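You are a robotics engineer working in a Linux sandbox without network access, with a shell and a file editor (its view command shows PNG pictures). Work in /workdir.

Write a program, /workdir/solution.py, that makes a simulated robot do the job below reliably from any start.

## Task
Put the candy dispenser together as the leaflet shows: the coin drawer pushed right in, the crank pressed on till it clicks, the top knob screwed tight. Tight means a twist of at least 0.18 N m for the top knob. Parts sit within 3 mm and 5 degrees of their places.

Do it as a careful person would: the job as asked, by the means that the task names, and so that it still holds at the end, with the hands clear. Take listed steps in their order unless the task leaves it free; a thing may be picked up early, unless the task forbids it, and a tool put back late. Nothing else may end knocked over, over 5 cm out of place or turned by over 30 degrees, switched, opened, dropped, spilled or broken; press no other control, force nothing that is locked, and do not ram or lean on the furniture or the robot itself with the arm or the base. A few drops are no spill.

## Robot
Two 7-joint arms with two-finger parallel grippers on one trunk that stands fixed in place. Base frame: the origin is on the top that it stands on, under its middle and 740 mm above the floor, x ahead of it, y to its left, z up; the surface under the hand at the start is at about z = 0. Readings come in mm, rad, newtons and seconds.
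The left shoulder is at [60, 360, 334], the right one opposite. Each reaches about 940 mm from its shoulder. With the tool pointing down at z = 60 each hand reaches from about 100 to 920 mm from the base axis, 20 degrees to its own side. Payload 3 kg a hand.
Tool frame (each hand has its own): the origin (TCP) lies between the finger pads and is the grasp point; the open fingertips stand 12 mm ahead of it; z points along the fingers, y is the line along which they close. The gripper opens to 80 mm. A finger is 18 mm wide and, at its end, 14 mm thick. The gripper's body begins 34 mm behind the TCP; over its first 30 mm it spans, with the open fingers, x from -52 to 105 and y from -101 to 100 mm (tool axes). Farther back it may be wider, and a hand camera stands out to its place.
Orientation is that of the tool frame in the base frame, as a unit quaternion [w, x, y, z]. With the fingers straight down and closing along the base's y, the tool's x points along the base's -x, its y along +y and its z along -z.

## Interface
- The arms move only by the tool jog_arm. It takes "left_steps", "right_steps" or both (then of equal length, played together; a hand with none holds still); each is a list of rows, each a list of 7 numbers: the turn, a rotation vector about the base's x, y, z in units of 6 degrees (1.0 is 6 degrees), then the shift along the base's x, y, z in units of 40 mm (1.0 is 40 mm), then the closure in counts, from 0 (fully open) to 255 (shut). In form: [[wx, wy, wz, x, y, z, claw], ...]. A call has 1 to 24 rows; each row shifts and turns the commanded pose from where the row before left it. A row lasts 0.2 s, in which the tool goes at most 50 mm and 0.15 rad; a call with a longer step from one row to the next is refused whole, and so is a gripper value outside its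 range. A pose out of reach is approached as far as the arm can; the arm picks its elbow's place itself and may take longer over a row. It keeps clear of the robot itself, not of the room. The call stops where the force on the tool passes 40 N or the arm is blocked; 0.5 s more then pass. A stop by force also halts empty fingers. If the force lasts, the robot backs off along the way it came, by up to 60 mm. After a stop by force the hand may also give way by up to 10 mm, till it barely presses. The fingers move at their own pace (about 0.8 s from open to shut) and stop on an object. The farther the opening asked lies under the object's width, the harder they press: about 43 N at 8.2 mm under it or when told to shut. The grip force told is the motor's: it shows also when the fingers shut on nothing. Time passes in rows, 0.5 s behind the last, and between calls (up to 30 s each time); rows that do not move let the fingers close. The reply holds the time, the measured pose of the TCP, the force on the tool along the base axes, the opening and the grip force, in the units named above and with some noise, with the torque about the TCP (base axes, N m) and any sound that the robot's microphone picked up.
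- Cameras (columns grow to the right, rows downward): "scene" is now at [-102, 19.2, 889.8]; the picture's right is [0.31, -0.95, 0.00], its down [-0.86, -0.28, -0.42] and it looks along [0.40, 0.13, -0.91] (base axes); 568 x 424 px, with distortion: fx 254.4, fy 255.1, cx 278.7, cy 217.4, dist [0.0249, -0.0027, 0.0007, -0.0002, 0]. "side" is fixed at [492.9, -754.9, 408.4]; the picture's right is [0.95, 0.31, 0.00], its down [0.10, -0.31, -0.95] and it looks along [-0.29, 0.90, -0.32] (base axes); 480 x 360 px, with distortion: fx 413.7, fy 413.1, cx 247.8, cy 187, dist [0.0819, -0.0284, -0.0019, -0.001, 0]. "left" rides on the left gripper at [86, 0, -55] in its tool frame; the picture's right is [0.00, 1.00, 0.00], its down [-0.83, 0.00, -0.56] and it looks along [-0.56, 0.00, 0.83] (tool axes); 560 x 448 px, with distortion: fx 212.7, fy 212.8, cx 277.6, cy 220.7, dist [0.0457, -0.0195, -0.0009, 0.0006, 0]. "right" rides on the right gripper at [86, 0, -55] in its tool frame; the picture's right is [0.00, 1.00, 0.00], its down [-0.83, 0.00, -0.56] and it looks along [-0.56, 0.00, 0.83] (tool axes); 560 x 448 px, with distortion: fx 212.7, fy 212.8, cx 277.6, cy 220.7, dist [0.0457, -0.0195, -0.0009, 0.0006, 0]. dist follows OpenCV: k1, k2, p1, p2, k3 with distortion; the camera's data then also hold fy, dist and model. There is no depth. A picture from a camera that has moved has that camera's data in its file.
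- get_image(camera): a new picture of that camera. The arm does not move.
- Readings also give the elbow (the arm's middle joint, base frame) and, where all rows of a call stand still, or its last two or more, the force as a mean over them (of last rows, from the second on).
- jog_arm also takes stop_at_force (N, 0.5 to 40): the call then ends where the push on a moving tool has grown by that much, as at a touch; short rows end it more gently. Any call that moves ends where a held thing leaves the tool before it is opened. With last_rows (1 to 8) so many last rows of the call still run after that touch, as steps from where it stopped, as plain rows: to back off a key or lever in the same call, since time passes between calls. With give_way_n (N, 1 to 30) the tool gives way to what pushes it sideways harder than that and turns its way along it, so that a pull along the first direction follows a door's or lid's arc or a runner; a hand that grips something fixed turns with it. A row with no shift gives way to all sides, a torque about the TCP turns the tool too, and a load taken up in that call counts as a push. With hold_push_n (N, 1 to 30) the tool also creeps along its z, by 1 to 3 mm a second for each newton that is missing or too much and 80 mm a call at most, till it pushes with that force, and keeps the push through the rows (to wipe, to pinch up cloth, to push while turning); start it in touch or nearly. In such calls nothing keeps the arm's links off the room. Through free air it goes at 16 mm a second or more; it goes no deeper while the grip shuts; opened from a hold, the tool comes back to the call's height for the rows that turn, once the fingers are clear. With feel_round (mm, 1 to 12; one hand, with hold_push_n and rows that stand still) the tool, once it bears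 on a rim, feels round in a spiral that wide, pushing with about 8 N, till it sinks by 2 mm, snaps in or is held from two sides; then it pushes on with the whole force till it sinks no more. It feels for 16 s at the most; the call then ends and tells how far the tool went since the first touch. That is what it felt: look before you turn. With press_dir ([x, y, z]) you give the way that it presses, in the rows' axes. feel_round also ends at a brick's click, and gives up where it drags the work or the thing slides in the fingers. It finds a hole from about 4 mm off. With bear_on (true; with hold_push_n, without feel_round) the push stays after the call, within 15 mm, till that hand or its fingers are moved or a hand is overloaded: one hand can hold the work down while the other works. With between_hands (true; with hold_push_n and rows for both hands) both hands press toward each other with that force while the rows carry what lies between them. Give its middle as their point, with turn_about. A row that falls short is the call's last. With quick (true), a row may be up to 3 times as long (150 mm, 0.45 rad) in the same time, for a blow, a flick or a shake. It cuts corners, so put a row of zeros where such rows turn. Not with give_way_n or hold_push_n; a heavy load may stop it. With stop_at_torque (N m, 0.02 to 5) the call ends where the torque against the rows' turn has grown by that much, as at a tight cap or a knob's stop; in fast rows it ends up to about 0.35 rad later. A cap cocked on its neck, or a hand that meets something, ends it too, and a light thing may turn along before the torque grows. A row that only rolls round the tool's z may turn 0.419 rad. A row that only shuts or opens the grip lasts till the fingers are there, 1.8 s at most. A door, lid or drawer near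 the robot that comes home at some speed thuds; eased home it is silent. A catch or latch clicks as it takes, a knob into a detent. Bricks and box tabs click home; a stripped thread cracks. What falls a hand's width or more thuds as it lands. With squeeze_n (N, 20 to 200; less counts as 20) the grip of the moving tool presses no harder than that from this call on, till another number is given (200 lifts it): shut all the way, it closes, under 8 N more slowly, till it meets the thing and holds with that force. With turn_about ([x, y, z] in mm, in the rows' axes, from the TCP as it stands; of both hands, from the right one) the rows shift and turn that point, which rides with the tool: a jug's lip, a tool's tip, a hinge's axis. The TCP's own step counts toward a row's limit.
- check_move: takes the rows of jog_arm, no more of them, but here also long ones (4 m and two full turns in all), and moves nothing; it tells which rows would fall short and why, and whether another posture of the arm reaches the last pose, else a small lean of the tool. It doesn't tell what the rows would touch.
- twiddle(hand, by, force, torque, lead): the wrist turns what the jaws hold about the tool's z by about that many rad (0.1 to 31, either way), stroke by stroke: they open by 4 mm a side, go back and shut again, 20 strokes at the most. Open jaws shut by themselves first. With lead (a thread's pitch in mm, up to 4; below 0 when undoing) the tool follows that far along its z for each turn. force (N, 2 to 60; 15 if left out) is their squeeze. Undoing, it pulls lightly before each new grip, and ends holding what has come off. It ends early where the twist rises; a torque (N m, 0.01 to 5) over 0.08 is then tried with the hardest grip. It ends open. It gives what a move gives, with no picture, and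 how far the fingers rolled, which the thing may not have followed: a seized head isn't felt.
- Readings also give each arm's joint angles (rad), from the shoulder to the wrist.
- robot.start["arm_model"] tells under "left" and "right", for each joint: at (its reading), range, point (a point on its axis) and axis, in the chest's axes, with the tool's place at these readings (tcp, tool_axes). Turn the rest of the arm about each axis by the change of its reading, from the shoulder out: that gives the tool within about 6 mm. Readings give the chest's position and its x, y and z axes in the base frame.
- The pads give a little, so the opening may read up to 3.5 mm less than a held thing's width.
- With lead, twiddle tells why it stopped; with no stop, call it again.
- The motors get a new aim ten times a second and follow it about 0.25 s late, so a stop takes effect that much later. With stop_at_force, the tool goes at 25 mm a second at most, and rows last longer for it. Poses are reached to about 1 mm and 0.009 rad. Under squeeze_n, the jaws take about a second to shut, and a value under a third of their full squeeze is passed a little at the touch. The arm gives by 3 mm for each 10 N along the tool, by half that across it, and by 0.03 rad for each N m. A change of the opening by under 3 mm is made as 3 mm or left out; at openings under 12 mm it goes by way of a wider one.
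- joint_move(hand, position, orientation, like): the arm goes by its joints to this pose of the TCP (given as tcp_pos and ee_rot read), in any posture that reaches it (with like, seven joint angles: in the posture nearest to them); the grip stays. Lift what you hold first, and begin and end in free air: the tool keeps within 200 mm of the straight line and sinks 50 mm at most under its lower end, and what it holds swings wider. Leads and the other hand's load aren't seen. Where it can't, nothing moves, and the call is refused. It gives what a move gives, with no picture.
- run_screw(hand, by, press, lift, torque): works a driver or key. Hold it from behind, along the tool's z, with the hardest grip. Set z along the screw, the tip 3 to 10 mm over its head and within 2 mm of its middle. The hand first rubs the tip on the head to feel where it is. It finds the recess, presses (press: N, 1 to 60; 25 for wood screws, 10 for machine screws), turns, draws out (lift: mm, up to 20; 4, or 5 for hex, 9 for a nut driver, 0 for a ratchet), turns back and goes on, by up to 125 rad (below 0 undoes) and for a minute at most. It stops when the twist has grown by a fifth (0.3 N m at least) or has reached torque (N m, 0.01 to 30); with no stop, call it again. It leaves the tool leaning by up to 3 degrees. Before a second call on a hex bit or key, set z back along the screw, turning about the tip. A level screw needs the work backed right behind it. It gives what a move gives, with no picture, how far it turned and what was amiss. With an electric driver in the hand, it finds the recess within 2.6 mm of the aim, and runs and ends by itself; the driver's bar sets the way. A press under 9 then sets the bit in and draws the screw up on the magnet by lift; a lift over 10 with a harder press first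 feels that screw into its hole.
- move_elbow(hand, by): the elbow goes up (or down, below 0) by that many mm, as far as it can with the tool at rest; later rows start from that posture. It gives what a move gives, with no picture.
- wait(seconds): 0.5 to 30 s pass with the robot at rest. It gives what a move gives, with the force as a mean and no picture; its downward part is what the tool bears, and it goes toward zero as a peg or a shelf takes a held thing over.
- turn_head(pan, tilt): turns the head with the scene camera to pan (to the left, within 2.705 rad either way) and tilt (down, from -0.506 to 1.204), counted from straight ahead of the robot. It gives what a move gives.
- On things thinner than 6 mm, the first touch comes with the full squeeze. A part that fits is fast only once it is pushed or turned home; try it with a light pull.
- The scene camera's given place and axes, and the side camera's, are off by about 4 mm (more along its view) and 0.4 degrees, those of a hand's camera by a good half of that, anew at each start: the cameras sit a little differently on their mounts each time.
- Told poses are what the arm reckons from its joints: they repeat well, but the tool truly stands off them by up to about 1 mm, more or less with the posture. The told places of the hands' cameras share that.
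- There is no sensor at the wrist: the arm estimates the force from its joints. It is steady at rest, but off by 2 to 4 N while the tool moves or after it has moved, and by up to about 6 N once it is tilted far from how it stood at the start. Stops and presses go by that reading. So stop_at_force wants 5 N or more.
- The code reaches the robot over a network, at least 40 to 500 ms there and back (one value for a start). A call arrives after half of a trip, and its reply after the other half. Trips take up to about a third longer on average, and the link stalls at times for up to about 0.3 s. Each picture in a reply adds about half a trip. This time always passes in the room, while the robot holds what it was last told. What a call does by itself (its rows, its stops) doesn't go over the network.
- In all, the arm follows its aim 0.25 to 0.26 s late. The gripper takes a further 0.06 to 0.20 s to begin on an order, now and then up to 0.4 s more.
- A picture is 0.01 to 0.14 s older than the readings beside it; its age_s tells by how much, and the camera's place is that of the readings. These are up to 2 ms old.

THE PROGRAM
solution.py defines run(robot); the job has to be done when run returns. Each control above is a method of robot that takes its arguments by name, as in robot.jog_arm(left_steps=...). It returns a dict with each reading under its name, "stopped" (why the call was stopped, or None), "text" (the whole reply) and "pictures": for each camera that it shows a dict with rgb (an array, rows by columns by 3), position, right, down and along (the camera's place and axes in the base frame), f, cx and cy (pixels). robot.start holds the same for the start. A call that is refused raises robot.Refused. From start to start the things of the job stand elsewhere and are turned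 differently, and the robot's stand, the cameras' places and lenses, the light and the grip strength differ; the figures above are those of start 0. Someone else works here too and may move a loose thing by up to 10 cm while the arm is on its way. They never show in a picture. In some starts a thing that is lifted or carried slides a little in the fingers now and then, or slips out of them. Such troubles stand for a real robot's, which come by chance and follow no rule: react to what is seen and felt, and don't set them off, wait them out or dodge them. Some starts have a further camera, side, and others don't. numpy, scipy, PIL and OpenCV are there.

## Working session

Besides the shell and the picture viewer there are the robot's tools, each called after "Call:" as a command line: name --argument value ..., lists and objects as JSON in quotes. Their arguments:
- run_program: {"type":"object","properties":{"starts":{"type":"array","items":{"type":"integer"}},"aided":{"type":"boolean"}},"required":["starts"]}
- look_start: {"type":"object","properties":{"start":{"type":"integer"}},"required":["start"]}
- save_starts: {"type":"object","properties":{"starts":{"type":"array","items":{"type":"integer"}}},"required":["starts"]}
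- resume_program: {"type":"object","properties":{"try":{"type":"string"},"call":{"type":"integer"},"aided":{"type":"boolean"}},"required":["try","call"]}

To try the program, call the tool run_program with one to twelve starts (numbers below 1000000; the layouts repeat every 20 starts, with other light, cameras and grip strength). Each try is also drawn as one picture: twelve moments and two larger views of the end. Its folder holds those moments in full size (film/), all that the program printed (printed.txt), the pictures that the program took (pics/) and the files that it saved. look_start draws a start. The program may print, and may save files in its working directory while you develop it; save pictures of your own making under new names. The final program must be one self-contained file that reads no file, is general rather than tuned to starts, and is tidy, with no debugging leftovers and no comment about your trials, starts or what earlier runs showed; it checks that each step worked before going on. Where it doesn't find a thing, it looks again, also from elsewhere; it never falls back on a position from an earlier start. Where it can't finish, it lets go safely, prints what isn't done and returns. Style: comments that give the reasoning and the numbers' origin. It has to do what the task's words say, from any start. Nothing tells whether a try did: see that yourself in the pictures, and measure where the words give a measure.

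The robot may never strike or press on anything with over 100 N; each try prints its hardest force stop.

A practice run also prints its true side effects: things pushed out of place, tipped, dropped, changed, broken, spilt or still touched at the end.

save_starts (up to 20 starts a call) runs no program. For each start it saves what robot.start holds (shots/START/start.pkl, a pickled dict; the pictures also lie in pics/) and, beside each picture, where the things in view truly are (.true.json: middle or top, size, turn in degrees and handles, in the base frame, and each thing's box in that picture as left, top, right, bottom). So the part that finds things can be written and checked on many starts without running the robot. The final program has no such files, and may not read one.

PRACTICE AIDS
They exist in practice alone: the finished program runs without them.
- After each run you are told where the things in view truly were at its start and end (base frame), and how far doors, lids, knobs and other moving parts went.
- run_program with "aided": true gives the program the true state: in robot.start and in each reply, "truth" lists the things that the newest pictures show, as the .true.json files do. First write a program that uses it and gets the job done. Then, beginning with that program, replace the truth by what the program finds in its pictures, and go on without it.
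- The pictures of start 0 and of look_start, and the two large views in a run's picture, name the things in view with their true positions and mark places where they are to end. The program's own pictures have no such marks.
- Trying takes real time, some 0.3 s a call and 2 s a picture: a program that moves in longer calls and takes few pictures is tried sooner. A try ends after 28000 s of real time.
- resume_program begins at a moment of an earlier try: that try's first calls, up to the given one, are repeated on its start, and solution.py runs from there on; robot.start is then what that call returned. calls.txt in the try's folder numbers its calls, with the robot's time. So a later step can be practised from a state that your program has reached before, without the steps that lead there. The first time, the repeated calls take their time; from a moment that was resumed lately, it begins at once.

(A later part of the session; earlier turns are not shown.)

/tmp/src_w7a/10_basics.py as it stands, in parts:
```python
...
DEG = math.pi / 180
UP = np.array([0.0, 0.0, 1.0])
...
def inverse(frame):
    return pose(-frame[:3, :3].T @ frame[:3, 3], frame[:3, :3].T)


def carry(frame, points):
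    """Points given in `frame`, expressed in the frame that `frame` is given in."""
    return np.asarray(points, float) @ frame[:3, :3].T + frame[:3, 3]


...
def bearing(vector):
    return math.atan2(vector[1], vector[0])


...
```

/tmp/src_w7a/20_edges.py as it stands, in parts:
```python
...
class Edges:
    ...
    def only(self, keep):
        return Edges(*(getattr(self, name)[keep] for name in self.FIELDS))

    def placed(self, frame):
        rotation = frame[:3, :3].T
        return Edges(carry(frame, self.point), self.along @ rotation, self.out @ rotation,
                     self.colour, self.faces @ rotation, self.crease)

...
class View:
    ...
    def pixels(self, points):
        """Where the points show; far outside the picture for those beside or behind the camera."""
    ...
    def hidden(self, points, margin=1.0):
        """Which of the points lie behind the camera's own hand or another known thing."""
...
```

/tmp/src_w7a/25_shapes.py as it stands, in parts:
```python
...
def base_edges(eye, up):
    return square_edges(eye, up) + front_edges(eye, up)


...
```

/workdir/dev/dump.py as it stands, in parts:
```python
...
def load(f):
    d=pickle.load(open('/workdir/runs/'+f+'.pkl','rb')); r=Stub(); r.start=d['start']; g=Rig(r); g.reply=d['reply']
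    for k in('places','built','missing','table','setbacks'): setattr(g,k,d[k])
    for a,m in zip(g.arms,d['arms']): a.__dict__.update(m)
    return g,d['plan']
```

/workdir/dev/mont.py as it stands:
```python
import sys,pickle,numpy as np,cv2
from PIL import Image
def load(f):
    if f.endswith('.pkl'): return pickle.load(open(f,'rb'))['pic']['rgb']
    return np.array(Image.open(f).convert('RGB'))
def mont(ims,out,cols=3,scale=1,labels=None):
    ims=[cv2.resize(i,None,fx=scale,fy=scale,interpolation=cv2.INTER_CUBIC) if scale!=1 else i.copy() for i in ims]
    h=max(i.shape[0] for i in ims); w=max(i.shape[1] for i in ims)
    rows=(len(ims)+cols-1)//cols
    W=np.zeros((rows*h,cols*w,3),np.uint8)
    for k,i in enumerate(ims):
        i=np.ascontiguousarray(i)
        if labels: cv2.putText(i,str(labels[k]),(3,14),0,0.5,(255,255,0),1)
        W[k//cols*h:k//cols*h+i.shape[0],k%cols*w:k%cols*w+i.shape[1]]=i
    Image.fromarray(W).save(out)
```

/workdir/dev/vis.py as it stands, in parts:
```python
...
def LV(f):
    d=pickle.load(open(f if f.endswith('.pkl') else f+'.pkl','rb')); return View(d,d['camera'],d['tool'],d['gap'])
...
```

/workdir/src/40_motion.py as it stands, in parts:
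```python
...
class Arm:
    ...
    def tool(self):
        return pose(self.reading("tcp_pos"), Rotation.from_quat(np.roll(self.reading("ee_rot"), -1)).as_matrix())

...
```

```bash
cd /workdir && cat src/85_front.py src/87_stack.py src/90_run.py dev/log.py
```

```text
# ---------------------------------------------------------------------------
# The drawer and the crank
# ---------------------------------------------------------------------------

def come_before(rig, plan):
    """Come down before the base's front to the second pose of the plan, with a look from above and one from there."""
    arm, planned = plan.arm, rig.places["base"]
    arm.follow(plan.way[0], rest=2)
    move = measure_base(rig, [arm.past_load(arm.look())]) @ inverse(planned)
    arm.advance(move @ plan.way[1], pace=BRISK, rest=2)
    view = arm.look()
    measure_base(rig, [arm.past_load(view)])
    return view


def hold_base(rig, work):
    """Press the base down by its rod with the other hand: alone, it slides at about 8 N."""
    plan = rig.begin(holding_plans(rig, work, rig.places["base"]))
    arm, (_, hover, tool) = plan.arm, plan.way
    log("holder", arm.name, "lean", round(math.asin(tool[2, 0]) / DEG), plan.cost)  #DBG
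    arm.set_gap(ROD_OPENING)
    arm.follow(plan.way[0])
    if come_down(arm, tool, (hover - tool)[:3, 3]) > 3.0 or not arm.seize("base", 6.0):
        raise Trouble("the other hand did not get hold of the rod")
    arm.jog([arm.row()] * 8, hold_push_n=25.0, press_dir=[0.0, 0.0, -1.0], bear_on=True)


def clear_out(rig):
    """Take the hands away from the work. One that holds the base waits till the other is off the front."""
    for arm in rig.arms:
        if arm.other.holds == "base" and arm.way_back and apart(arm.tool, arm.way_back[0])[0] < 70.0:
            arm.follow(arm.way_back.pop(0), pace=SLOW)
    for arm in sorted(rig.arms, key=lambda arm: -arm.tool[2, 3]):
        if arm.holds == "base":
            arm.relax(-UP)
            arm.holds = None
            arm.grip(ROD_OPENING)
        try:
            arm.back_off()
        except Trouble:   # where the robot will not go straight on, its joints may find a way
            if rig.reply["stopped"] or not rig.park(arm):
                raise
            arm.way_back = []


def insert_drawer(rig, arm):
    """Feed the drawer into its slot as far as the hand can go."""
    grip = seating_grips("drawer", None)[0]
    come_before(rig, rig.begin(seat_plans(rig, "drawer", rig.places["base"], arm.held, arm.gap, [arm])))
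    waiting = list(arm.way_back)

    # The slot leaves a millimetre. Gripped anew on the table before it, the drawer is level and at a known height.
    doorstep = rig.places["base"] @ route("drawer")[1]
    if come_down(arm, shifted(doorstep @ inverse(arm.held), 0.7 * UP)) > 20.0:
        raise Trouble("something lies before the base")
    rig.places["drawer"], rig.missing["drawer"] = doorstep, doorstep[:3, 3]
    arm.release()
    view = arm.look()
    lying = measure_lying("drawer", [view], doorstep)
    log("doorstep", lying.support, (inverse(doorstep) @ lying.frame)[:3, 3], at=("drawer", lying.frame))  #DBG
    base = measure_base(rig, [view.past(load_balls("drawer", doorstep))])
    tool = doorstep @ pose((inverse(doorstep) @ lying.frame)[0, 3] * AHEAD) @ grip.tool
    arm.follow(shifted(tool, 5.0 * UP), pace=SLOW / 2)
    arm.settle(tool, pace=CREEP)
    shut_on(rig, arm, "drawer", grip, tool)

    # It is aimed at the middle of the slot's play; after a setback, a little beside that.
    aside, rise = ((0.0, 0.7), (0.0, 0.7), (0.0, 1.6), (0.9, 0.7), (-0.9, 0.7), (0.0, 0.0))[rig.setbacks % 6]
    before, deep = (base @ shifted(stop, [0.0, aside, rise]) @ inverse(arm.held) for stop in route("drawer")[2:])
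    arm.follow(shifted(arm.tool, (before - arm.tool)[2, 3] * UP), pace=SLOW / 2)
    arm.settle(before)
    arm.way_back = [before] + waiting
    short = arm.creep(deep, pace=1.3)
    shoved = apart(base, measure_base(rig, [arm.past_load(arm.look())]))[0]
    log("deep", short, shoved, at=("drawer", arm.tool @ arm.held))  #DBG
    if short + shoved > 12.0:
        raise Trouble("it did not go into its slot")
    arm.release()
    rig.built.append("drawer")
    arm.back_off()


def push_drawer(rig):
    """Push the drawer home with the shut fingertips, and measure how far it went."""
    start, end = pushing_tool(rig.places["base"], 40.0), pushing_tool(rig.places["base"], 0.0)
    plan = rig.begin(rig.plans([[overhead(start), start, end]], gap=0.0, load=NO_LOAD,
                               blocks=rig.blocks(("base",)), tall=rig.base_blocks(rig.places["base"])))
    arm = plan.arm
    arm.set_gap(0.0)
    come_before(rig, plan)
    if rig.setbacks:
        hold_base(rig, plan)
    arm.settle(pushing_tool(rig.places["base"], 36.0))
    arm.way_back.insert(0, arm.tool)
    # Pushed 5 mm too far, the base yields: it slides, and the drawer is sure to be at its stop.
    arm.creep(pushing_tool(rig.places["base"], -5.0), force=30.0 if rig.setbacks else 15.0)
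    base = measure_base(rig, [arm.look()])
    out = (arm.tool - pushing_tool(base, 0.0))[:3, 3] @ base[:3, 0]
    log("out", out, arm.force, at=("drawer", base @ PARTS["drawer"].seat))  #DBG
    clear_out(rig)
    if abs(out) > 2.5:
        raise Trouble("it did not go right in")


def press_crank(rig, arm):
    """Press the crank onto its pin till it clicks, while the other hand holds the base."""
    plan = rig.begin(seat_plans(rig, "crank", rig.places["base"], arm.held, arm.gap, [arm]))
    come_before(rig, plan)
    hold_base(rig, plan)
    view = arm.look()
    base = measure_base(rig, [arm.past_load(view)])
    check_grip(arm, view)
    before, seat = (base @ stop @ plan.twin @ inverse(arm.held) for stop in route("crank")[1:])
    inward = -base[:3, 0]
    arm.settle(before)
    arm.way_back.insert(0, before)
    rig.sounds = ""
    # The catch is met 1.2 mm short of home; a touch long before that is the pin's end.
    short = arm.creep(shifted(seat, 3.0 * inward), force=8.0, pace=1.0) - 3.0
    log("on pin", short, at=("crank", arm.tool @ arm.held))  #DBG
    if short > 4.5:
        arm.jog([arm.row()] * 8, hold_push_n=12.0, feel_round=4.0, press_dir=inward.tolist())
        short = (seat - arm.tool)[:3, 3] @ inward
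        log("felt round", short, at=("crank", arm.tool @ arm.held))  #DBG
    for force in (14.0, 22.0, 30.0, 38.0):
        if short < 4.5 and not rig.clicked():
            arm.feel((4.0 + 0.3 * force) * inward, force, pace=0.7)   # the arm gives by 0.3 mm a newton
            log("push", force, rig.clicked())  #DBG
    if not rig.clicked():
        raise Trouble("it did not click")
    arm.relax(inward)
    arm.release()
    rig.built.append("crank")
    arm.way_back[0] = shifted(arm.tool, -40.0 * inward)
    clear_out(rig)


# ---------------------------------------------------------------------------
# The parts that go over the rod
# ---------------------------------------------------------------------------

THREAD_START = 264.5   # the knob's height when it is set on; tight, it is 5.5 turns lower


def sight_rod(rig, arm, plan):
    """Look at the base and the held part from both lookouts. Gives the base's frame, moved to where the rod's end is."""
    views = []
    for lookout in plan.way[1:3]:
        arm.follow(lookout, pace=BRISK, rest=2)
        views.append(arm.look())
    clear = [arm.past_load(view) for view in views]
    base = measure_base(rig, clear)
    bottom = 260.0 if "dome" in rig.built else 232.0
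    rod = fit(clear, lambda eye, up: rod_edges(eye, up, bottom), base, [1.5, 1.5, 0.0, 0.0, 0.0, 0.0], (4, 2.5, 1.5, 1.5))
    log("rod", (rod.frame - base)[:3, 3], rod.support, rod.count)  #DBG
    check_grip(arm, views[-1])
    return rod.frame if rod.support > 0.3 else base


def stack(rig, arm):
    """Bring the part down over the rod, and let it go."""
    name = arm.holds
    plan = rig.begin(seat_plans(rig, name, rig.places["base"], arm.held, arm.gap, [arm]))
    base = sight_rod(rig, arm, plan)
    seat = PARTS[name].seat @ plan.twin
    last = THREAD_START if name == "knob" else seat[2, 3] + LET_GO[name]

    def tool_at(height):
        return shifted(base @ seat, (height - seat[2, 3]) * UP) @ inverse(arm.held)

    arm.follow(tool_at(ROD_TOP + 20.0), pace=BRISK)
    if name in THREADED:
        arm.settle(tool_at(ROD_TOP + 4.0))
        height = ROD_TOP - 10.0 + arm.creep(tool_at(ROD_TOP - 10.0), pace=1.0)
        log("threading", height, at=(name, arm.tool @ arm.held))  #DBG
        if height > ROD_TOP - 1.7:
            raise Trouble("its bore missed the rod")
        short = 0.0 if name == "knob" else arm.creep(tool_at(last), force=8.0, pace=2.0 if name == "dome" else 4.0)
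    else:
        arm.follow(tool_at(last + 20.0), pace=1.5 * SLOW, rest=2)
        view = arm.look()
        if name != "ring":   # which goes on the globe, not on the base
            base = measure_base(rig, [arm.past_load(view)])
        check_grip(arm, view)
        arm.settle(tool_at(last + 10.0))
        short = arm.creep(tool_at(last))
    log("down", short, at=(name, arm.tool @ arm.held))  #DBG
    if short > 3.0 and name not in ("wheel", "guard"):   # these two slide down the rod by themselves
        raise Trouble("it stopped short of its seat")
    arm.release()
    rig.built.append(name)
    if name != "knob":
        arm.follow(shifted(arm.tool, 65.0 * UP), pace=BRISK, rest=2, gently=16.0)
        check_seat(rig, name, [arm.look()])
    arm.back_off()


def check_seat(rig, name, views):
    seat = rig.places["base"] @ PARTS[name].seat
    found = fit(views, PARTS[name].edges, seat, [1.5, 1.5, 3.0, 0.03, 0.03, 0.2 if name in ("wheel", "guard") else 0.0])
    change = inverse(seat) @ found.frame
    log("seated", name, change[:3, 3], turn_vector(change[:3, :3]) / DEG, found.support, found.count, at=(name, seat))  #DBG


def tighten_knob(rig):
    """Screw the knob down, and twist it to twice the torque that is asked for. The base would turn at 0.6 N m."""
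    grip = seating_grips("knob", None)[0]
    plan = rig.begin(seat_plans(rig, "knob", rig.places["base"], inverse(grip.tool), grip.width))
    arm, views = plan.arm, []
    arm.set_gap(grip.width + 18.0)
    arm.follow(plan.way[0], rest=2)
    base = measure_base(rig, [arm.look()])
    come_down(arm, base @ pose(THREAD_START * UP) @ plan.twin @ grip.tool)
    for by, torque in [(12.0, 0.2)] * 5 + [(1.2, 0.4)]:
        if torque > 0.2 or "twist" not in (rig.reply["stopped"] or ""):
            rig.call("twiddle", hand=arm.name, by=by, force=40.0, torque=torque, lead=1.0)
            log("twiddle", torque, rig.reply["fingers rolled"], rig.reply["stopped"], arm.tool[:3, 3], at=("knob", base @ PARTS["knob"].seat))  #DBG
    arm.set_gap(arm.gap)
    arm.grip(grip.width + 18.0)
    arm.follow(shifted(arm.tool, 50.0 * UP), pace=BRISK, rest=2, gently=16.0)
    check_seat(rig, "knob", [arm.look()])
    arm.way_back = []
    arm.back_off()


# ---------------------------------------------------------------------------
# The job
# ---------------------------------------------------------------------------

TRIES = 7   # for each step


def put_on(rig, name):
    if name not in rig.built:
        arm = next((arm for arm in rig.arms if arm.holds == name), None) or pick_up(rig, name)
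        {"drawer": insert_drawer, "crank": press_crank}.get(name, stack)(rig, arm)


def recover(rig):
    """After a setback: get the hands clear, and find what may have moved."""
    for arm in rig.arms:
        if not arm.holds and arm.claw == 255.0:
            arm.release()
    clear_out(rig)
    for arm in rig.arms:
        # A part gets a second chance in the same grip; then it is taken anew.
        if arm.holds and (rig.setbacks % 2 == 0 or "base" in rig.missing):
            put_back(rig, arm)
    for name in sorted(rig.missing):
        find_again(rig, name)


def give_up(rig):
    """Leave the hands empty and clear, as far as that can still be done."""
    for rig.setbacks in range(TRIES):
        try:
            clear_out(rig)
            for arm in rig.arms:
                if arm.holds:
                    put_back(rig, arm)
            return
        except (Trouble, rig.robot.Refused):
            continue


def persist(rig, step):
    """Do a step, if need be in several tries."""
    for arm in rig.arms:
        arm.barred = []
    for rig.setbacks in range(TRIES):
        try:
            if rig.setbacks:
                recover(rig)
            return step(rig)
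        except (Trouble, rig.robot.Refused) as trouble:
            log("SETBACK", trouble, dump=1)  #DBG
            reason = trouble
    raise Trouble(reason)


def run(robot):
    rig = Rig(robot)
    steps = [("looking over the table", survey), ("placing the base", place_base)]
    for name, part in PARTS.items():
        steps.append((f"putting on the {part.title}", lambda rig, name=name: put_on(rig, name)))
        if name == "drawer":
            steps.append(("pushing the drawer home", push_drawer))
    steps.append(("tightening the knob", tighten_knob))
    try:
        while steps:
            log("STEP", steps[0][0])  #DBG
            persist(rig, steps[0][1])
            del steps[0]
        print("The candy dispenser is put together.")
    except Trouble as trouble:
        print(f"Not done: {', '.join(title for title, _ in steps)}. It failed because {trouble}.")
        give_up(rig)
    log("END")  #DBG


import pickle,time
np.set_printoptions(precision=1,suppress=True,linewidth=200)
NAMES={'candy dispenser base':'base','coin drawer':'drawer','dispenser crank':'crank','dispensing wheel':'wheel','guard plate':'guard','globe gasket':'gasket','dispenser globe':'globe','top ring':'ring','dispenser dome':'dome','top knob':'knob','leaflet':'leaflet'}
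MID=dict(base=[3,0,134],drawer=[-14,0,11],crank=[14,0,0],wheel=[0,0,11],guard=[0,0,9],gasket=[0,0,4.7],globe=[0,0,52.5],ring=[0,0,5.5],dome=[0,0,14],knob=[0,0,13],leaflet=[0,0,133])
_S=dict(T={},n=0,rig=None,t0=time.process_time(),stamp={})
def log(*a,at=None,dump=None):
    g=_S['rig']
    if dump is not None:
        _S['d']=_S.get('d',0)+1; a=a+('[d%02d]'%_S['d'],)
        pickle.dump(dict(reply={k:v for k,v in g.reply.items() if k not in('pictures',)},start={k:v for k,v in g.robot.start.items() if k!='pictures'},places=g.places,built=g.built,missing=g.missing,table=g.table,setbacks=g.setbacks,
          arms=[{k:getattr(m,k) for k in('holds','held','width','came_from','way_back','barred','mount','claw')} for m in g.arms],plan=(dump.arm.name,dump.way,dump.path) if dump!=1 else None),open('d%02d.pkl'%_S['d'],'wb'))
    s=' '.join('%.2f'%x if isinstance(x,(float,np.floating)) else str(x) for x in a)
    if at and at[1] is not None and at[0] in _S['T']:
        n,F=at; t=_S['T'][n]; d=np.array(t['centre'])-carry(F,MID[n])
        s+=' | true-est %s'%d
        if n in('base','drawer','crank','wheel','guard'): s+=' yaw %.0f'%(wrap(t['yaw']*DEG-(90*DEG if n in('base','drawer','crank') else 0)-bearing(F[:3,1])+90*DEG,(120 if n in('wheel','guard') else 180 if n=='crank' else 360)*DEG)/DEG)
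        if _S['stamp'][n]!=_S['n']: s+=' (old)'
    print('%4.0f/%3.0f v%d'%(g.reply.get('clock',0) if g else 0,time.process_time()-_S['t0'],_S['n']),s,flush=True)
def _take(r):
    for t in r.get('truth',[]): _S['T'][NAMES[t['name']]]=t; _S['stamp'][NAMES[t['name']]]=_S['n']
_init=Rig.__init__
def _i(s,robot): _init(s,robot); _S['rig']=s; _take(robot.start)
Rig.__init__=_i
def _picture(s,cam):
    r=s.robot.get_image(camera=cam); _S['n']+=1; _take(r); return r['pictures'][cam]
Rig.picture=_picture
_call=Rig.call
def _c(s,name,**k):
    try: _call(s,name,**k)
    finally:
        with open('full.txt','a') as f:
            h=k.get('hand') or ('left' if 'left_steps' in k else 'right'); r=s.reply
            rows=k.get(h+'_steps'); o={a:b for a,b in k.items() if not a.endswith('_steps') and a not in('like','orientation','position','hand')}
            f.write('%.1f v%d %s %s %s %s | pos %s F %s M %s gap %s | %s\n'%(r.get('clock',0),_S['n'],name,h,'' if rows is None else '%d rows d=%s claw %.0f'%(len(rows),np.sum(rows,0)[3:6]*40,rows[-1][6]),o or '',r.get(h+'_tcp_pos'),r.get(h+'_wrist_force'),r.get(h+'_moment'),r.get(h+'_finger_gap'),r.get('stopped') or ''))
        if s.reply.get('truth'): _take(s.reply)
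        for l in s.reply['text'].split('\n'):
            if l.startswith('heard') or 'felt' in l or ('stopped' in l and 'as much as was asked' not in l and 'twist' not in l): log('   >',l[:200])
Rig.call=_c
_look=Arm.look
def _l(s):
    v=_look(s); g=s.rig
    pickle.dump(dict(arm=s.name,rgb=v.rgb,f=v.focal[0],fy=v.focal[1],cx=v.centre[0],cy=v.centre[1],dist=v.dist,camera=v.camera,tool=v.tool,gap=v.gap,holds=s.holds,held=s.held,places=dict(g.places),built=list(g.built),T={k:t for k,t in _S['T'].items() if _S['stamp'][k]==_S['n']},other=s.other.balls(),table=g.table),open('v%03d.pkl'%_S['n'],'wb'))
    return v
Arm.look=_l
_cf=Arm.can_follow
def _can(s,goals):
    rb=s.rig.robot; poses=[s.tool,*goals]
    rows=[s.row(e[:3,3]-b[:3,3],turn_vector(e[:3,:3]@b[:3,:3].T)) for b,e in zip(poses,poses[1:])]
    t=rb.check_move(**{f"{s.name}_steps":rows})['text']; ok="would fall short" not in t
    if not ok: log('   > check',s.name,goals[-1][:3,3],'head %.0f lean %.0f'%(bearing(goals[-1][:3,0])/DEG,math.asin(goals[-1][2,0])/DEG),s.joints,t.replace('\n',' ')[:330])
    return ok
Arm.can_follow=_can
```

```bash
cd /workdir && grep -v "find \|station" runs/034_start118/printed.txt | cut -c1-230 | sed -n 1,120p
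```

```text
   0/  0 v0 STEP looking over the table
  21/ 21 v4 front [np.float64(0.0), None, np.float64(1.0), np.float64(0.9914891359259175)]
  21/ 21 v4 STEP placing the base
  21/ 21 v4 here inf
  55/ 39 v5 base 0.95 385 | true-est [ 0.4 -0.1  0.3] yaw 0
  84/ 40 v6 front [None, None, None, None]
  93/ 41 v7 front [np.float64(0.0), None, None, None]
  93/ 46 v7 here 0.47
  93/ 46 v7 STEP putting on the coin drawer
 103/ 46 v7 take drawer left lean 45 cost 3.52
 109/ 47 v9 lying drawer 0.88 170 | true-est [-0.7  1.2 -0. ] yaw 0
 131/ 48 v10 base 0.60 18 | true-est [-5.2 -3.2 -0. ] yaw -0
 131/ 48 v10 SETBACK the base is not where it was [d01]
 160/ 49 v11 front [None, None, None, None]
 172/ 50 v12 front [np.float64(0.0), None, None, None]
 177/ 50 v12 take drawer left lean 45 cost 2.76
 183/ 51 v14 lying drawer 0.84 170 | true-est [-1.2  1.5 -0. ] yaw 0
 208/ 52 v15 base 0.46 19 | true-est [-4.7 -3.3  0. ] yaw -1
 208/ 52 v15 SETBACK the base is not where it was [d02]
 235/ 53 v16 front [None, None, None, None]
 240/ 54 v17 front [np.float64(0.0), None, None, None]
 246/ 54 v17 take drawer left lean 45 cost 3.21
 252/ 55 v19 lying drawer 0.85 170 | true-est [-1.   0.6 -0. ] yaw 0
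 271/ 55 v20 base 0.41 65 | true-est [ 0.7  2.1 -0.1] yaw -0
 275/ 56 v21 base 0.50 213 | true-est [-0.1  0.7 -1.5] yaw 0
 283/ 56 v22 doorstep 0.43 [ 0.5 -0.2  0. ] | true-est [ 0.6  0.3 -0. ] yaw 0
 283/ 56 v22 base 0.52 196 | true-est [-0.3  0.3 -0.4] yaw -0
 303/ 56 v23 base 0.64 202 | true-est [ 0.2 -0.5 -0.2] yaw -0
 303/ 56 v23 deep 32.08 0.61 | true-est [ 0.1 -0.3 -0.1] yaw 0
 303/ 56 v23 SETBACK it did not go into its slot [d03]
 310/ 56 v24 base 0.66 38 | true-est [ 0.2  1.  -0. ] yaw 0
 310/ 56 v24 SETBACK the base is not where it was [d04]
 333/ 58 v25 front [None, None, None, None]
 344/ 59 v26 front [np.float64(0.0), None, None, None]
 347/ 59 v26 take drawer left lean 45 cost 0.14
 353/ 60 v28 lying drawer 0.65 159 | true-est [ 1.4 -0.1 -0. ] yaw 0
 372/ 60 v29 base 0.45 19 | true-est [-4.7 -3.5  0. ] yaw -0
 372/ 60 v29 SETBACK the base is not where it was [d05]
 392/ 62 v30 front [None, None, None, None]
 397/ 62 v31 front [np.float64(0.0), None, None, None]
 400/ 63 v31 take drawer left lean 45 cost 0.20
 405/ 63 v33 lying drawer 0.67 159 | true-est [ 1.3 -0.6 -0. ] yaw 0
 423/ 64 v34 base 0.37 59 | true-est [1.2 2.3 0.1] yaw -0
 427/ 64 v35 base 0.50 209 | true-est [ 0.2  0.3 -0.5] yaw -0
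 433/ 64 v36 doorstep 0.39 [ 0.5 -1.4  0. ] | true-est [ 0.5  0.2 -0. ] yaw -0
 433/ 65 v36 base 0.48 192 | true-est [-0.   0.  -0.1] yaw -0
 457/ 65 v37 base 0.57 235 | true-est [-0.3 -0.   0.5] yaw 0
 457/ 65 v37 deep 0.00 1.26 | true-est [0.6 0.1 0.6] yaw 0
 462/ 65 v37 STEP pushing the drawer home
 465/ 65 v38 base 0.55 553 | true-est [0.8 2.4 0.5] yaw 0
 469/ 65 v39 base 0.49 220 | true-est [ 0.  -0.2 -0.1] yaw -0
 481/ 65 v40 base 0.48 288 | true-est [-0.2 -0.4  0.7] yaw 0
 481/ 65 v40 out 0.17 [4.5 5.3 1.3] | true-est [ 0.4 -0.7  0. ] yaw 0
 485/ 65 v40 STEP putting on the crank
 495/ 69 v40 take crank left lean 44 cost 4.16
 500/ 70 v42 lying crank 0.78 60 | true-est [-2.2  0.1 -0. ] yaw 0
 515/ 71 v42 SETBACK no arm can get there [d06]
 515/ 71 v42 SETBACK no arm can get there [d07]
 538/ 76 v42 take crank left lean 52 cost 3.58
 543/ 77 v44 lying crank 0.82 60 | true-est [-1.8  0.3 -0. ] yaw 1
 559/ 78 v44 refused left
 568/ 78 v45 base 0.54 555 | true-est [0.5 1.9 0.3] yaw -0
 571/ 79 v46 base 0.36 364 | true-est [-0.   0.5  0. ] yaw -0
 577/ 79 v46 holder right lean -25 0.34
 592/ 80 v47 base 0.43 367 | true-est [-0.3  0.1  0.2] yaw -0
 592/ 80 v47 in hand crank 45.10 (0.63, 52, array([-0.9,  0. , -0.3]), array([-0. ,  0.2,  0. ])) (0.74, 56, array([-3.9, -0.8,  3.5]), array([-0.1, -7.4,  0.9])) | true-est [ 0.1  0.5 -0.2] yaw -0
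 606/ 80 v47 on pin 1.65 | true-est [ 0.7 -0.   0.7] yaw -0
 609/ 80 v47 push 14.00 False
 613/ 80 v47    > heard: snap
 613/ 80 v47 push 22.00 True
 627/ 80 v47 STEP putting on the dispensing wheel
 636/ 82 v47 take wheel right lean 47 cost 0.77
 640/ 82 v49 lying wheel 1.00 219 | true-est [ 0.5 -0.4  0. ] yaw -0
 661/ 83 v51 base 0.70 558 | true-est [ 0.5 -0.3 -0.3] yaw -0
 661/ 83 v51 rod [ 0.3  0.1 -0. ] 0.75 88
 661/ 83 v51 in hand wheel 20.90 (0.76, 130, array([ 0.4, -0. , -0.7]), array([ 0. , -1. , -0.1])) (0.76, 129, array([ 0.5, -0.1, -0.6]), array([-0.1, -1.4, -0.2])) | true-est [ 0.9 -0.7 -0.3] yaw -0
 673/ 83 v51 threading 258.00 | true-est [ 0.5 -0.2 -0.4] yaw -0
 678/ 84 v51 down 0.00 | true-est [ 0.5 -0.3 -0.7] yaw -0
 682/ 84 v52 seated wheel [-0.2 -0.4 -1.8] [-0.3 -0.1  0.1] 0.91 227 | true-est [ 1.7 -0.2 -0. ] yaw -0
 684/ 84 v52 STEP putting on the guard plate
 694/ 86 v52 take guard left lean 47 cost 0.40
 698/ 86 v54 lying guard 0.99 243 | true-est [-0.9  0.4  0. ] yaw 0
 719/ 87 v56 base 0.82 495 | true-est [ 0.9 -1.2 -0. ] yaw -1
 719/ 87 v56 rod [ 1.1  0.2 -0. ] 0.65 88
 719/ 87 v56 in hand guard 20.20 (0.72, 145, array([-1. , -0.1, -0.2]), array([ 0.2,  1. , -0.1])) (0.8, 143, array([-1.1,  0. , -0.3]), array([ 1. ,  1.3, -0.5])) | true-est [ 0.8 -1.1 -0.3] yaw 1
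 729/ 88 v56 threading 258.00 | true-est [ 0.4 -0.9  0.6] yaw -1
 734/ 88 v56 down 0.00 | true-est [-0.2  0.4  1.1] yaw -1
 737/ 88 v57 seated guard [-0.5 -0.1 -1.2] [-0.  -0.5  1. ] 0.85 249 | true-est [ 1. -1.  0.] yaw 1
 739/ 88 v57 STEP putting on the globe gasket
 750/ 90 v57 take gasket right lean 47 cost 0.31
 756/ 90 v59 lying gasket 0.85 157 | true-est [-0.5 -0.   0.3]
 774/ 91 v61 base 0.47 709 | true-est [-1.3  1.4  0.1] yaw -0
 774/ 91 v61 rod [-0.4  1.  -0. ] 0.85 88
 774/ 91 v61 in hand gasket 6.20 (0.89, 122, array([ 2.2, -0.2,  0.4]), array([ 0. , -0.1, -0.3])) (0.93, 122, array([ 1.8, -0.5,  1.3]), array([-0.7, -0.4, -0.6])) | true-est [ 0.6 -1.6  1.8]
 780/ 92 v62 base 0.52 144 | true-est [-0.9  0.2  0.2] yaw 0
 780/ 92 v62 in hand gasket 6.20 (0.79, 121, array([-0.1, -0.1,  0. ]), array([-0. , -0.1, -0.1])) (0.8, 121, array([-0.8, -0.2,  0.3]), array([-0.2,  0. , -0.7])) | true-est [0.7 0.4 0.4]
 788/ 92 v62 down 0.00 | true-est [ 0.5  0.6 -0.2]
 792/ 92 v63 seated gasket [ 0.3 -0.5  0.3] [ 0.2 -0.1 -0. ] 0.51 155 | true-est [0.3 0.3 0.3]
 794/ 92 v63 STEP putting on the globe
 797/ 93 v63 take globe right lean 0 cost 0.20
 801/ 93 v65 lying globe 0.64 386 | true-est [-0.3  0.4  0.5]
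 814/ 93 v65 SETBACK the right hand did not get where it was sent [d08]
 829/ 94 v67 base 0.73 599 | true-est [-0.1  1.  -0.3] yaw 0
 829/ 94 v67 rod [ 0.   0.4 -0. ] 0.72 87
 829/ 94 v67 in hand globe 67.10 (0.44, 362, array([ 1.1, -0.1, -0.3]), array([-0.2, -0.6, -0. ])) (0.44, 359, array([-0.6, -0.3, -0.2]), array([-0.3,  0.5,  0. ])) | true-est [-0.2  0.1  0.5]
 834/ 94 v68 base 0.97 154 | true-est [-0.4  0.8  0.1] yaw 0
 834/ 95 v68 in hand globe 67.10 (0.44, 361, array([-0.3, -0. ,  0.2]), array([-0.1,  0.2, -0. ])) (0.46, 360, array([-1.7, -0.2,  0.2]), array([-0.3,  1.1, -0. ])) | true-est [-0.1  1.   0. ]
 842/ 95 v68 down 0.00 | true-est [ 0.6 -0.  -0.1]
 846/ 95 v69 seated globe [-0.4 -0.  -0.4] [-0.3 -0.9  0. ] 0.45 392 | true-est [-0.3 -0.1  0. ]
 848/ 95 v69 STEP putting on the top ring
 856/ 96 v69 take ring left lean 0 cost 0.29
 861/ 97 v71 lying ring 0.99 157 | true-est [-0.1 -0.1  0.5]
 877/ 97 v73 base 0.45 926 | true-est [-0.5 -0.8 -0.2] yaw 0
 877/ 97 v73 rod [ 0.3  0.1 -0. ] 0.81 88
 877/ 97 v73 in hand ring 6.00 (0.4, 107, array([-0. , -0.1,  0.4]), array([-0.2, -0.1,  0. ])) (0.42, 106, array([ 0.1, -0.4,  0.3]), array([-0.4,  0.1, -0. ])) | true-est [-1.  -1.1  0.2]
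 882/ 98 v74 in hand ring 6.00 (0.41, 107, array([-0. , -0.1,  0.1]), array([-0.1, -0. ,  0. ])) (0.46, 106, array([ 0.3, -0.5, -0.4]), array([ 0. ,  0.3, -0. ])) | true-est [-0.4 -0.7  0.3]
 886/ 98 v74 down 0.00 | true-est [-0.5 -0.7  0.6]
 889/ 98 v75 seated ring [-0.4  0.8  0.4] [ 0.8  0.2 -0. ] 0.68 157 | true-est [-0.3 -0.8  0. ]
 891/ 98 v75 STEP putting on the dome
 896/ 99 v75 take dome left lean 0 cost 1.19
```

```bash
cd /workdir && cat dev/dump.py dev/vis.py dev/ed.py dev/t3.py dev/fake.py; ls runs | tail -20
```

```text
exec(open('/workdir/dev/vis.py').read())
import time
def log(*a,**k): print(*a)
class Stub:
    class Refused(Exception): pass
def load(f):
    d=pickle.load(open('/workdir/runs/'+f+'.pkl','rb')); r=Stub(); r.start=d['start']; g=Rig(r); g.reply=d['reply']
    for k in('places','built','missing','table','setbacks'): setattr(g,k,d[k])
    for a,m in zip(g.arms,d['arms']): a.__dict__.update(m)
    return g,d['plan']
import sys,glob,pickle,json; sys.path.insert(0,'/workdir/dev')
from mont import mont
for _f in sorted(glob.glob('/workdir/src/*.py')): exec(compile(open(_f).read(),_f,'exec'))
np.set_printoptions(precision=2,suppress=True,linewidth=200)
def draw(view,shape,frame,size=None,scale=4,hide=True,flip=True,extra=()):
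    e=shape(carry(inverse(frame),view.eye),frame[2,:3]).placed(frame)
    if hide: e=e.only(~view.hidden(e.point))
    px=view.pixels(e.point); px=px[view.inside(px)]
    if len(px)==0: px=np.array([view.centre])
    c=(px.min(0)+px.max(0))/2; r=max((px.max(0)-px.min(0)).max()/2*1.2,20)
    S=size or int(2*r*scale); s=S/(2*r)
    M=np.array([[s,0,S/2-s*c[0]],[0,s,S/2-s*c[1]]])
    im=cv2.warpAffine(view.rgb,M,(S,S),flags=cv2.INTER_CUBIC)
    for p in px@M[:,:2].T+M[:,2]: cv2.circle(im,(int(p[0]*16),int(p[1]*16)),16,(0,255,255),-1,cv2.LINE_AA,4)
    return im[::-1,::-1].copy() if flip else im
def told(pic): return pose(pic['position'],Rotation.from_matrix(np.array([pic['right'],pic['down'],pic['along']]).T).as_matrix())
def LV(f):
    d=pickle.load(open(f if f.endswith('.pkl') else f+'.pkl','rb')); return View(d,d['camera'],d['tool'],d['gap'])
def plane(v,o,a,b,ar,br,s,grid=None):
    u=np.arange(ar[0],ar[1],s); w=np.arange(br[1],br[0],-s)
    P=np.asarray(o,float)+u[None,:,None]*np.asarray(a,float)+w[:,None,None]*np.asarray(b,float)
    m=v.pixels(P).astype(np.float32)
    im=cv2.remap(v.rgb,m[...,0],m[...,1],cv2.INTER_CUBIC)
    im=(255*(im/255.)**0.6).astype(np.uint8)
    if grid:
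        ov=im.copy()
        for g in np.arange(np.ceil(ar[0]/grid)*grid,ar[1],grid):
            X=int(round((g-ar[0])/s)); cv2.line(ov,(X,0),(X,im.shape[0]),(0,255,255),1)
        for g in np.arange(np.ceil(br[0]/grid)*grid,br[1],grid):
            Y=int(round((br[1]-g)/s)); cv2.line(ov,(0,Y),(im.shape[1],Y),(0,255,255),1)
        im=cv2.addWeighted(im,0.75,ov,0.25,0)
        for g in np.arange(np.ceil(ar[0]/grid/2)*grid*2,ar[1],grid*2): cv2.putText(im,'%g'%g,(int((g-ar[0])/s)-8,im.shape[0]-4),0,0.35,(255,255,0),1)
        for g in np.arange(np.ceil(br[0]/grid/2)*grid*2,br[1],grid*2): cv2.putText(im,'%g'%g,(0,int((br[1]-g)/s)+4),0,0.35,(255,255,0),1)
    return im
def side(v,c,ar,br,s,grid=5):
    d=np.asarray(c,float)-v.eye; a=level(bearing(d)-math.pi/2); return plane(v,c,a,UP,ar,br,s,grid)
def zoom(v,c,r,S=400):
    px=v.pixels(np.asarray(c,float)); k=S/(2*r*v.focal[0]/((np.asarray(c)-v.eye)@v.camera[:3,2]))
    M=np.array([[-k,0,S/2+k*px[0]],[0,-k,S/2+k*px[1]]]); im=cv2.warpAffine(v.rgb,M,(S,S),flags=cv2.INTER_CUBIC); return (255*(im/255.)**0.7).astype(np.uint8)
def log(*a,at=None):
    if VERB: print('   ',*['%.2f'%x if isinstance(x,(float,np.floating)) else x for x in a],flush=True)
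import os; VERB=os.environ.get('V')
def sub(f,a,b):
    f='/workdir/src/'+f; s=open(f).read(); assert s.count(a)==1,(f,a,s.count(a)); open(f,'w').write(s.replace(a,b))
exec(open('/workdir/dev/vis.py').read())
import time
exec(open('/workdir/dev/fake.py').read()); exec(open('/workdir/dev/truth.py').read())
for n in [int(a) for a in sys.argv[1:]] or range(20):
    g=TruthRig(Fake(n)); g.take(g.robot.start); g.table=table_for(g.robot.T); out=[]; t0=time.time()
    b=g.places['base']
    try: S=best_station(g,5.0)
    except Trouble as e: print(n,e); continue
    t1=time.time()-t0
    if S:
        for name in S.hindering:
            F=g.places[name]; D=clearing_plans(g,name,S) if 'clearing_plans' in globals() else fetch_plans(g,name,F,seating_costs(g,name,F,S.frame),S.reserved(g))
            out.append('clear %s %s'%(name,'%s%.1f'%(D[0].goal[:2,3].round(),D[0].cost) if D else 'FAIL'))
            if D: g.places[name]=D[0].goal
        g.places['base']=S.frame
    base=g.places['base']
    for name,part in PARTS.items():
        F=g.places[name]; C=seating_costs(g,name,F,base)
        if not C: res='NOSEAT'+('' if pick_plans(g,name,F,fetching_grips(name,F)) else '+NOPICK')
        else:
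            D=direct_plans(g,name,F,C)
            if D: res='%s%.1f'%(D[0].arm.name[0].upper(),D[0].cost)
            else:
                D=fetch_plans(g,name,F,C)
                res='f%s%.1f'%(D[0].arm.name[0].upper(),D[0].cost) if D else 'FAIL'+('' if pick_plans(g,name,F,fetching_grips(name,F)) else '+NOPICK')
        del g.places[name]
        out.append(name[:3]+' '+res); g.built.append(name)
    print('L',n,b[:2,3].round(),round(bearing(b[:3,0])/DEG),'->',base[:2,3].round(),round(bearing(base[:3,0])/DEG),'|'.join(out),round(t1),round(time.time()-t0),flush=True)
from lay import layout
class Fake:
    class Refused(Exception): pass
    def __init__(s,n):
        s.start=pickle.load(open(f'/workdir/shots/{n}/start.pkl','rb')); s.T=layout(n); s.start['truth']=list(s.T.values())
        s.ch={h:Chain(s.start,h) for h in HANDS}; s.q={h:np.array(s.start[h+'_joint angles']) for h in HANDS}; s.gap={h:80. for h in HANDS}; s.log=[]
    def rep(s):
        r=dict(stopped=None,text='',clock=0)
        for h in HANDS:
            t=s.ch[h].frames(s.q[h])[0][0]
            r[h+'_tcp_pos']=t[:3,3]; r[h+'_ee_rot']=np.roll(Rotation.from_matrix(t[:3,:3]).as_quat(),1); r[h+'_joint angles']=s.q[h]; r[h+'_finger_gap']=s.gap[h]; r[h+'_wrist_force']=[0,0,0]
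        return r
    def jog_arm(s,**k):
        for h in HANDS:
            t=s.ch[h].frames(s.q[h])[0][0]
            for row in k.get(h+'_steps',[]):
                t=pose(t[:3,3]+40*np.array(row[3:6]),turn(np.array(row[:3])*6*DEG)@t[:3,:3]); s.gap[h]=80*(1-row[6]/255)
                s.q[h]=s.ch[h].solve(t,s.q[h][None],3)[0][0]
        return s.rep()
    def joint_move(s,hand,position,orientation,like):
        s.q[hand]=s.ch[hand].solve(pose(position,Rotation.from_quat(np.roll(orientation,-1)).as_matrix()),np.array([like]),5)[0][0]; return s.rep()
    def check_move(s,**k): return dict(text='')
    def get_image(s,camera): return dict(pictures=s.start['pictures'],truth=s.start['truth'])

def table_for(T):
    ys=[t['centre'][1] for t in T.values()]; L=[t for t in T.values() if t['name']=='leaflet'][0]
    c=max(min((max(ys)+min(min(ys),L['centre'][1]-210))/2,150),-150)
    return np.array([[-60,c-600],[705,c-600],[705,c+600],[-60,c+600]],float)
028_start103
028_start116
029_start103
030_start103
031_start103
031_start104
031_start117
031_start118
031_start119
031_start120
032_start103
033_start118
034_start103
034_start104
034_start117
034_start118
034_start119
034_start120
035_start104
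036_start104
```

```bash
cd /workdir && grep -v "find \|station" runs/034_start118/printed.txt | cut -c1-260 | sed -n 121,200p | grep -v "barred" ; grep -n "^81[0-9]\|^80[5-9]" runs/034_start118/full.txt | cut -c1-250
```

```text
 900/ 99 v77 lying dome 0.90 140 | true-est [ 1.5 -0.8  0. ]
 919/100 v79 base 0.40 933 | true-est [-0.8 -1.2 -0.4] yaw -0
 919/100 v79 rod [ 0.2 -0.3  0. ] 0.94 88
 919/100 v79 in hand dome 28.60 (0.92, 102, array([-1.4,  0. ,  0.5]), array([0.1, 0.2, 0. ])) (0.93, 102, array([-1.5,  0. ,  0.5]), array([ 0.2,  0.4, -0. ])) | true-est [-0.8 -1.1  0. ]
 927/100 v79 threading 258.00 | true-est [0.3 0.4 0.5]
 931/100 v79 down 0.00 | true-est [-0.   0.3  1. ]
 935/101 v80 seated dome [ 0.1 -0.2 -1.1] [-0.3  0.6  0. ] 0.80 140 | true-est [ 0.4 -0.1  0. ]
 936/101 v80 STEP putting on the top knob
 936/101 v80 SETBACK no arm can get there [d19]
 936/102 v80 SETBACK no arm can get there [d23]
 949/108 v80 take knob left lean -27 cost 0.36
 954/108 v82 lying knob 0.77 93 | true-est [-0.1  0.1 -0. ]
 989/110 v82 take knob left lean 0 cost 0.25
 994/111 v84 lying knob 0.73 92 | true-est [-1.1 -0.5 -0. ]
1014/112 v86 base 0.20 766 | true-est [-1.3 -1.2 -0. ] yaw -1
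1014/112 v86 SETBACK the base is not where it was [d24]
1040/113 v87 front [None, None, None, None]
1047/114 v88 front [np.float64(0.15012674282735247), None, None, None]
1053/115 v88 take knob left lean 0 cost 0.47
1058/115 v90 lying knob 0.77 91 | true-est [-0.2 -1.2 -0. ]
1080/116 v92 base 0.12 930 | true-est [ -5.6 -27.7  -0.1] yaw 33
1080/116 v92 SETBACK the base is not where it was [d25]
1108/118 v93 front [None, None, None, None]
1119/119 v94 front [np.float64(0.0), None, None, None]
1123/120 v94 take knob left lean 0 cost 0.40
1128/120 v96 lying knob 0.66 92 | true-est [ 0.1 -0.4 -0. ]
1147/121 v98 base 0.20 767 | true-est [-2.2 -2.3 -0. ] yaw 5
1147/121 v98 SETBACK the base is not where it was [d26]
1171/123 v99 front [None, None, None, None]
1176/123 v100 front [np.float64(0.0), None, None, None]
1180/124 v100 take knob left lean 0 cost 0.32
1184/125 v102 lying knob 0.70 92 | true-est [ 0.2  0.9 -0. ]
1203/126 v104 base 0.18 763 | true-est [-5.9 -6.8 -0. ] yaw 2
1203/126 v104 SETBACK the base is not where it was [d27]
1228/127 v105 front [None, None, None, None]
1233/128 v106 front [np.float64(0.0), None, None, None]
1238/129 v106 take knob left lean 0 cost 0.64
1243/129 v108 lying knob 0.83 91 | true-est [ 0.4 -1.3 -0. ]
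1263/130 v110 base 0.25 927 | true-est [ 5.3 -0.7 -0.1] yaw 4
1263/130 v110 SETBACK the base is not where it was [d28]
Not done: putting on the top knob, tightening the knob. It failed because the base is not where it was.
1282/131 v110 END
331:806.7 v65 jog_arm right 12 rows d=[ -0.6   0.2 -25.8] claw 0 {'stop_at_force': 8.0} | pos [369.2, 319.6, 112.4] F [1.2, 0.4, -0.2] M [0.09, 0.18, 0.05] gap 79.9 | 
332:808.1 v65 jog_arm right 3 rows d=[ 1.1  0.  -0.7] claw 0  | pos [370.2, 319.6, 111.5] F [0.6, 0.7, 0.1] M [-0.08, 0.23, -0.04] gap 79.9 | 
333:809.7 v65 jog_arm right 1 rows d=[0. 0. 0.] claw 255  | pos [370.6, 319.5, 111.4] F [1.0, 0.4, 0.3] M [-0.19, 0.17, 0.04] gap 67.1 | 
334:813.8 v65 jog_arm right 15 rows d=[ -4.8  -1.3 334.1] claw 255  | pos [365.4, 317.2, 427.5] F [0.5, -0.1, -2.4] M [-0.04, 0.23, -0.07] gap 67.1 | 
335:814.8 v65 jog_arm right 6 rows d=[ 0.4  1.  18. ] claw 255  | pos [365.4, 317.1, 429.8] F [-1.0, -0.1, -1.0] M [0.0, 0.04, -0.08] gap 67.1 | 
336:818.3 v65 joint_move right   | pos [582.3, -220.4, 627.8] F [0.2, 0.6, -1.4] M [-0.23, 0.06, -0.13] gap 67.1 | 
```

```bash
cd /workdir && cat > /tmp/a.py <<'E'
exec(open('/workdir/dev/vis.py').read())
ims=[]
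for n in (10,20,24,38):
    d=pickle.load(open('runs/034_start118/v%03d.pkl'%n,'rb')); v=LV('runs/034_start118/v%03d'%n)
    im=v.rgb.copy()
    F=d['places']['base']; e=base_edges(carry(inverse(F),v.eye),UP).placed(F); e=e.only(~v.hidden(e.point))
    for p in v.pixels(e.point):
        if 0<p[0]<560 and 0<p[1]<448: im[int(p[1]),int(p[0])]=(0,255,255)
    ims.append(im); print(n,v.eye,F[:3,3],bearing(F[:3,0])/DEG,v.tool[:3,3])
cv2.imwrite('/tmp/m.png',np.vstack([np.hstack(ims[:2]),np.hstack(ims[2:])])[...,::-1])
E
python3 /tmp/a.py
```

```text
10 [454.63  97.03 440.79] [367.72  10.38  -0.  ] 44.375307677261134 [468.3 109.7 341.2]
20 [453.61  95.82 440.44] [367.16  10.26  -0.  ] 44.363632973638 [468.  108.9 341. ]
24 [455.66  96.32 440.54] [367.61  10.36   0.  ] 44.0453840247314 [470.1 109.3 341.1]
38 [452.45  91.97 430.57] [367.09   8.93   0.  ] 43.85480381877309 [466.9 104.7 331.1]
```

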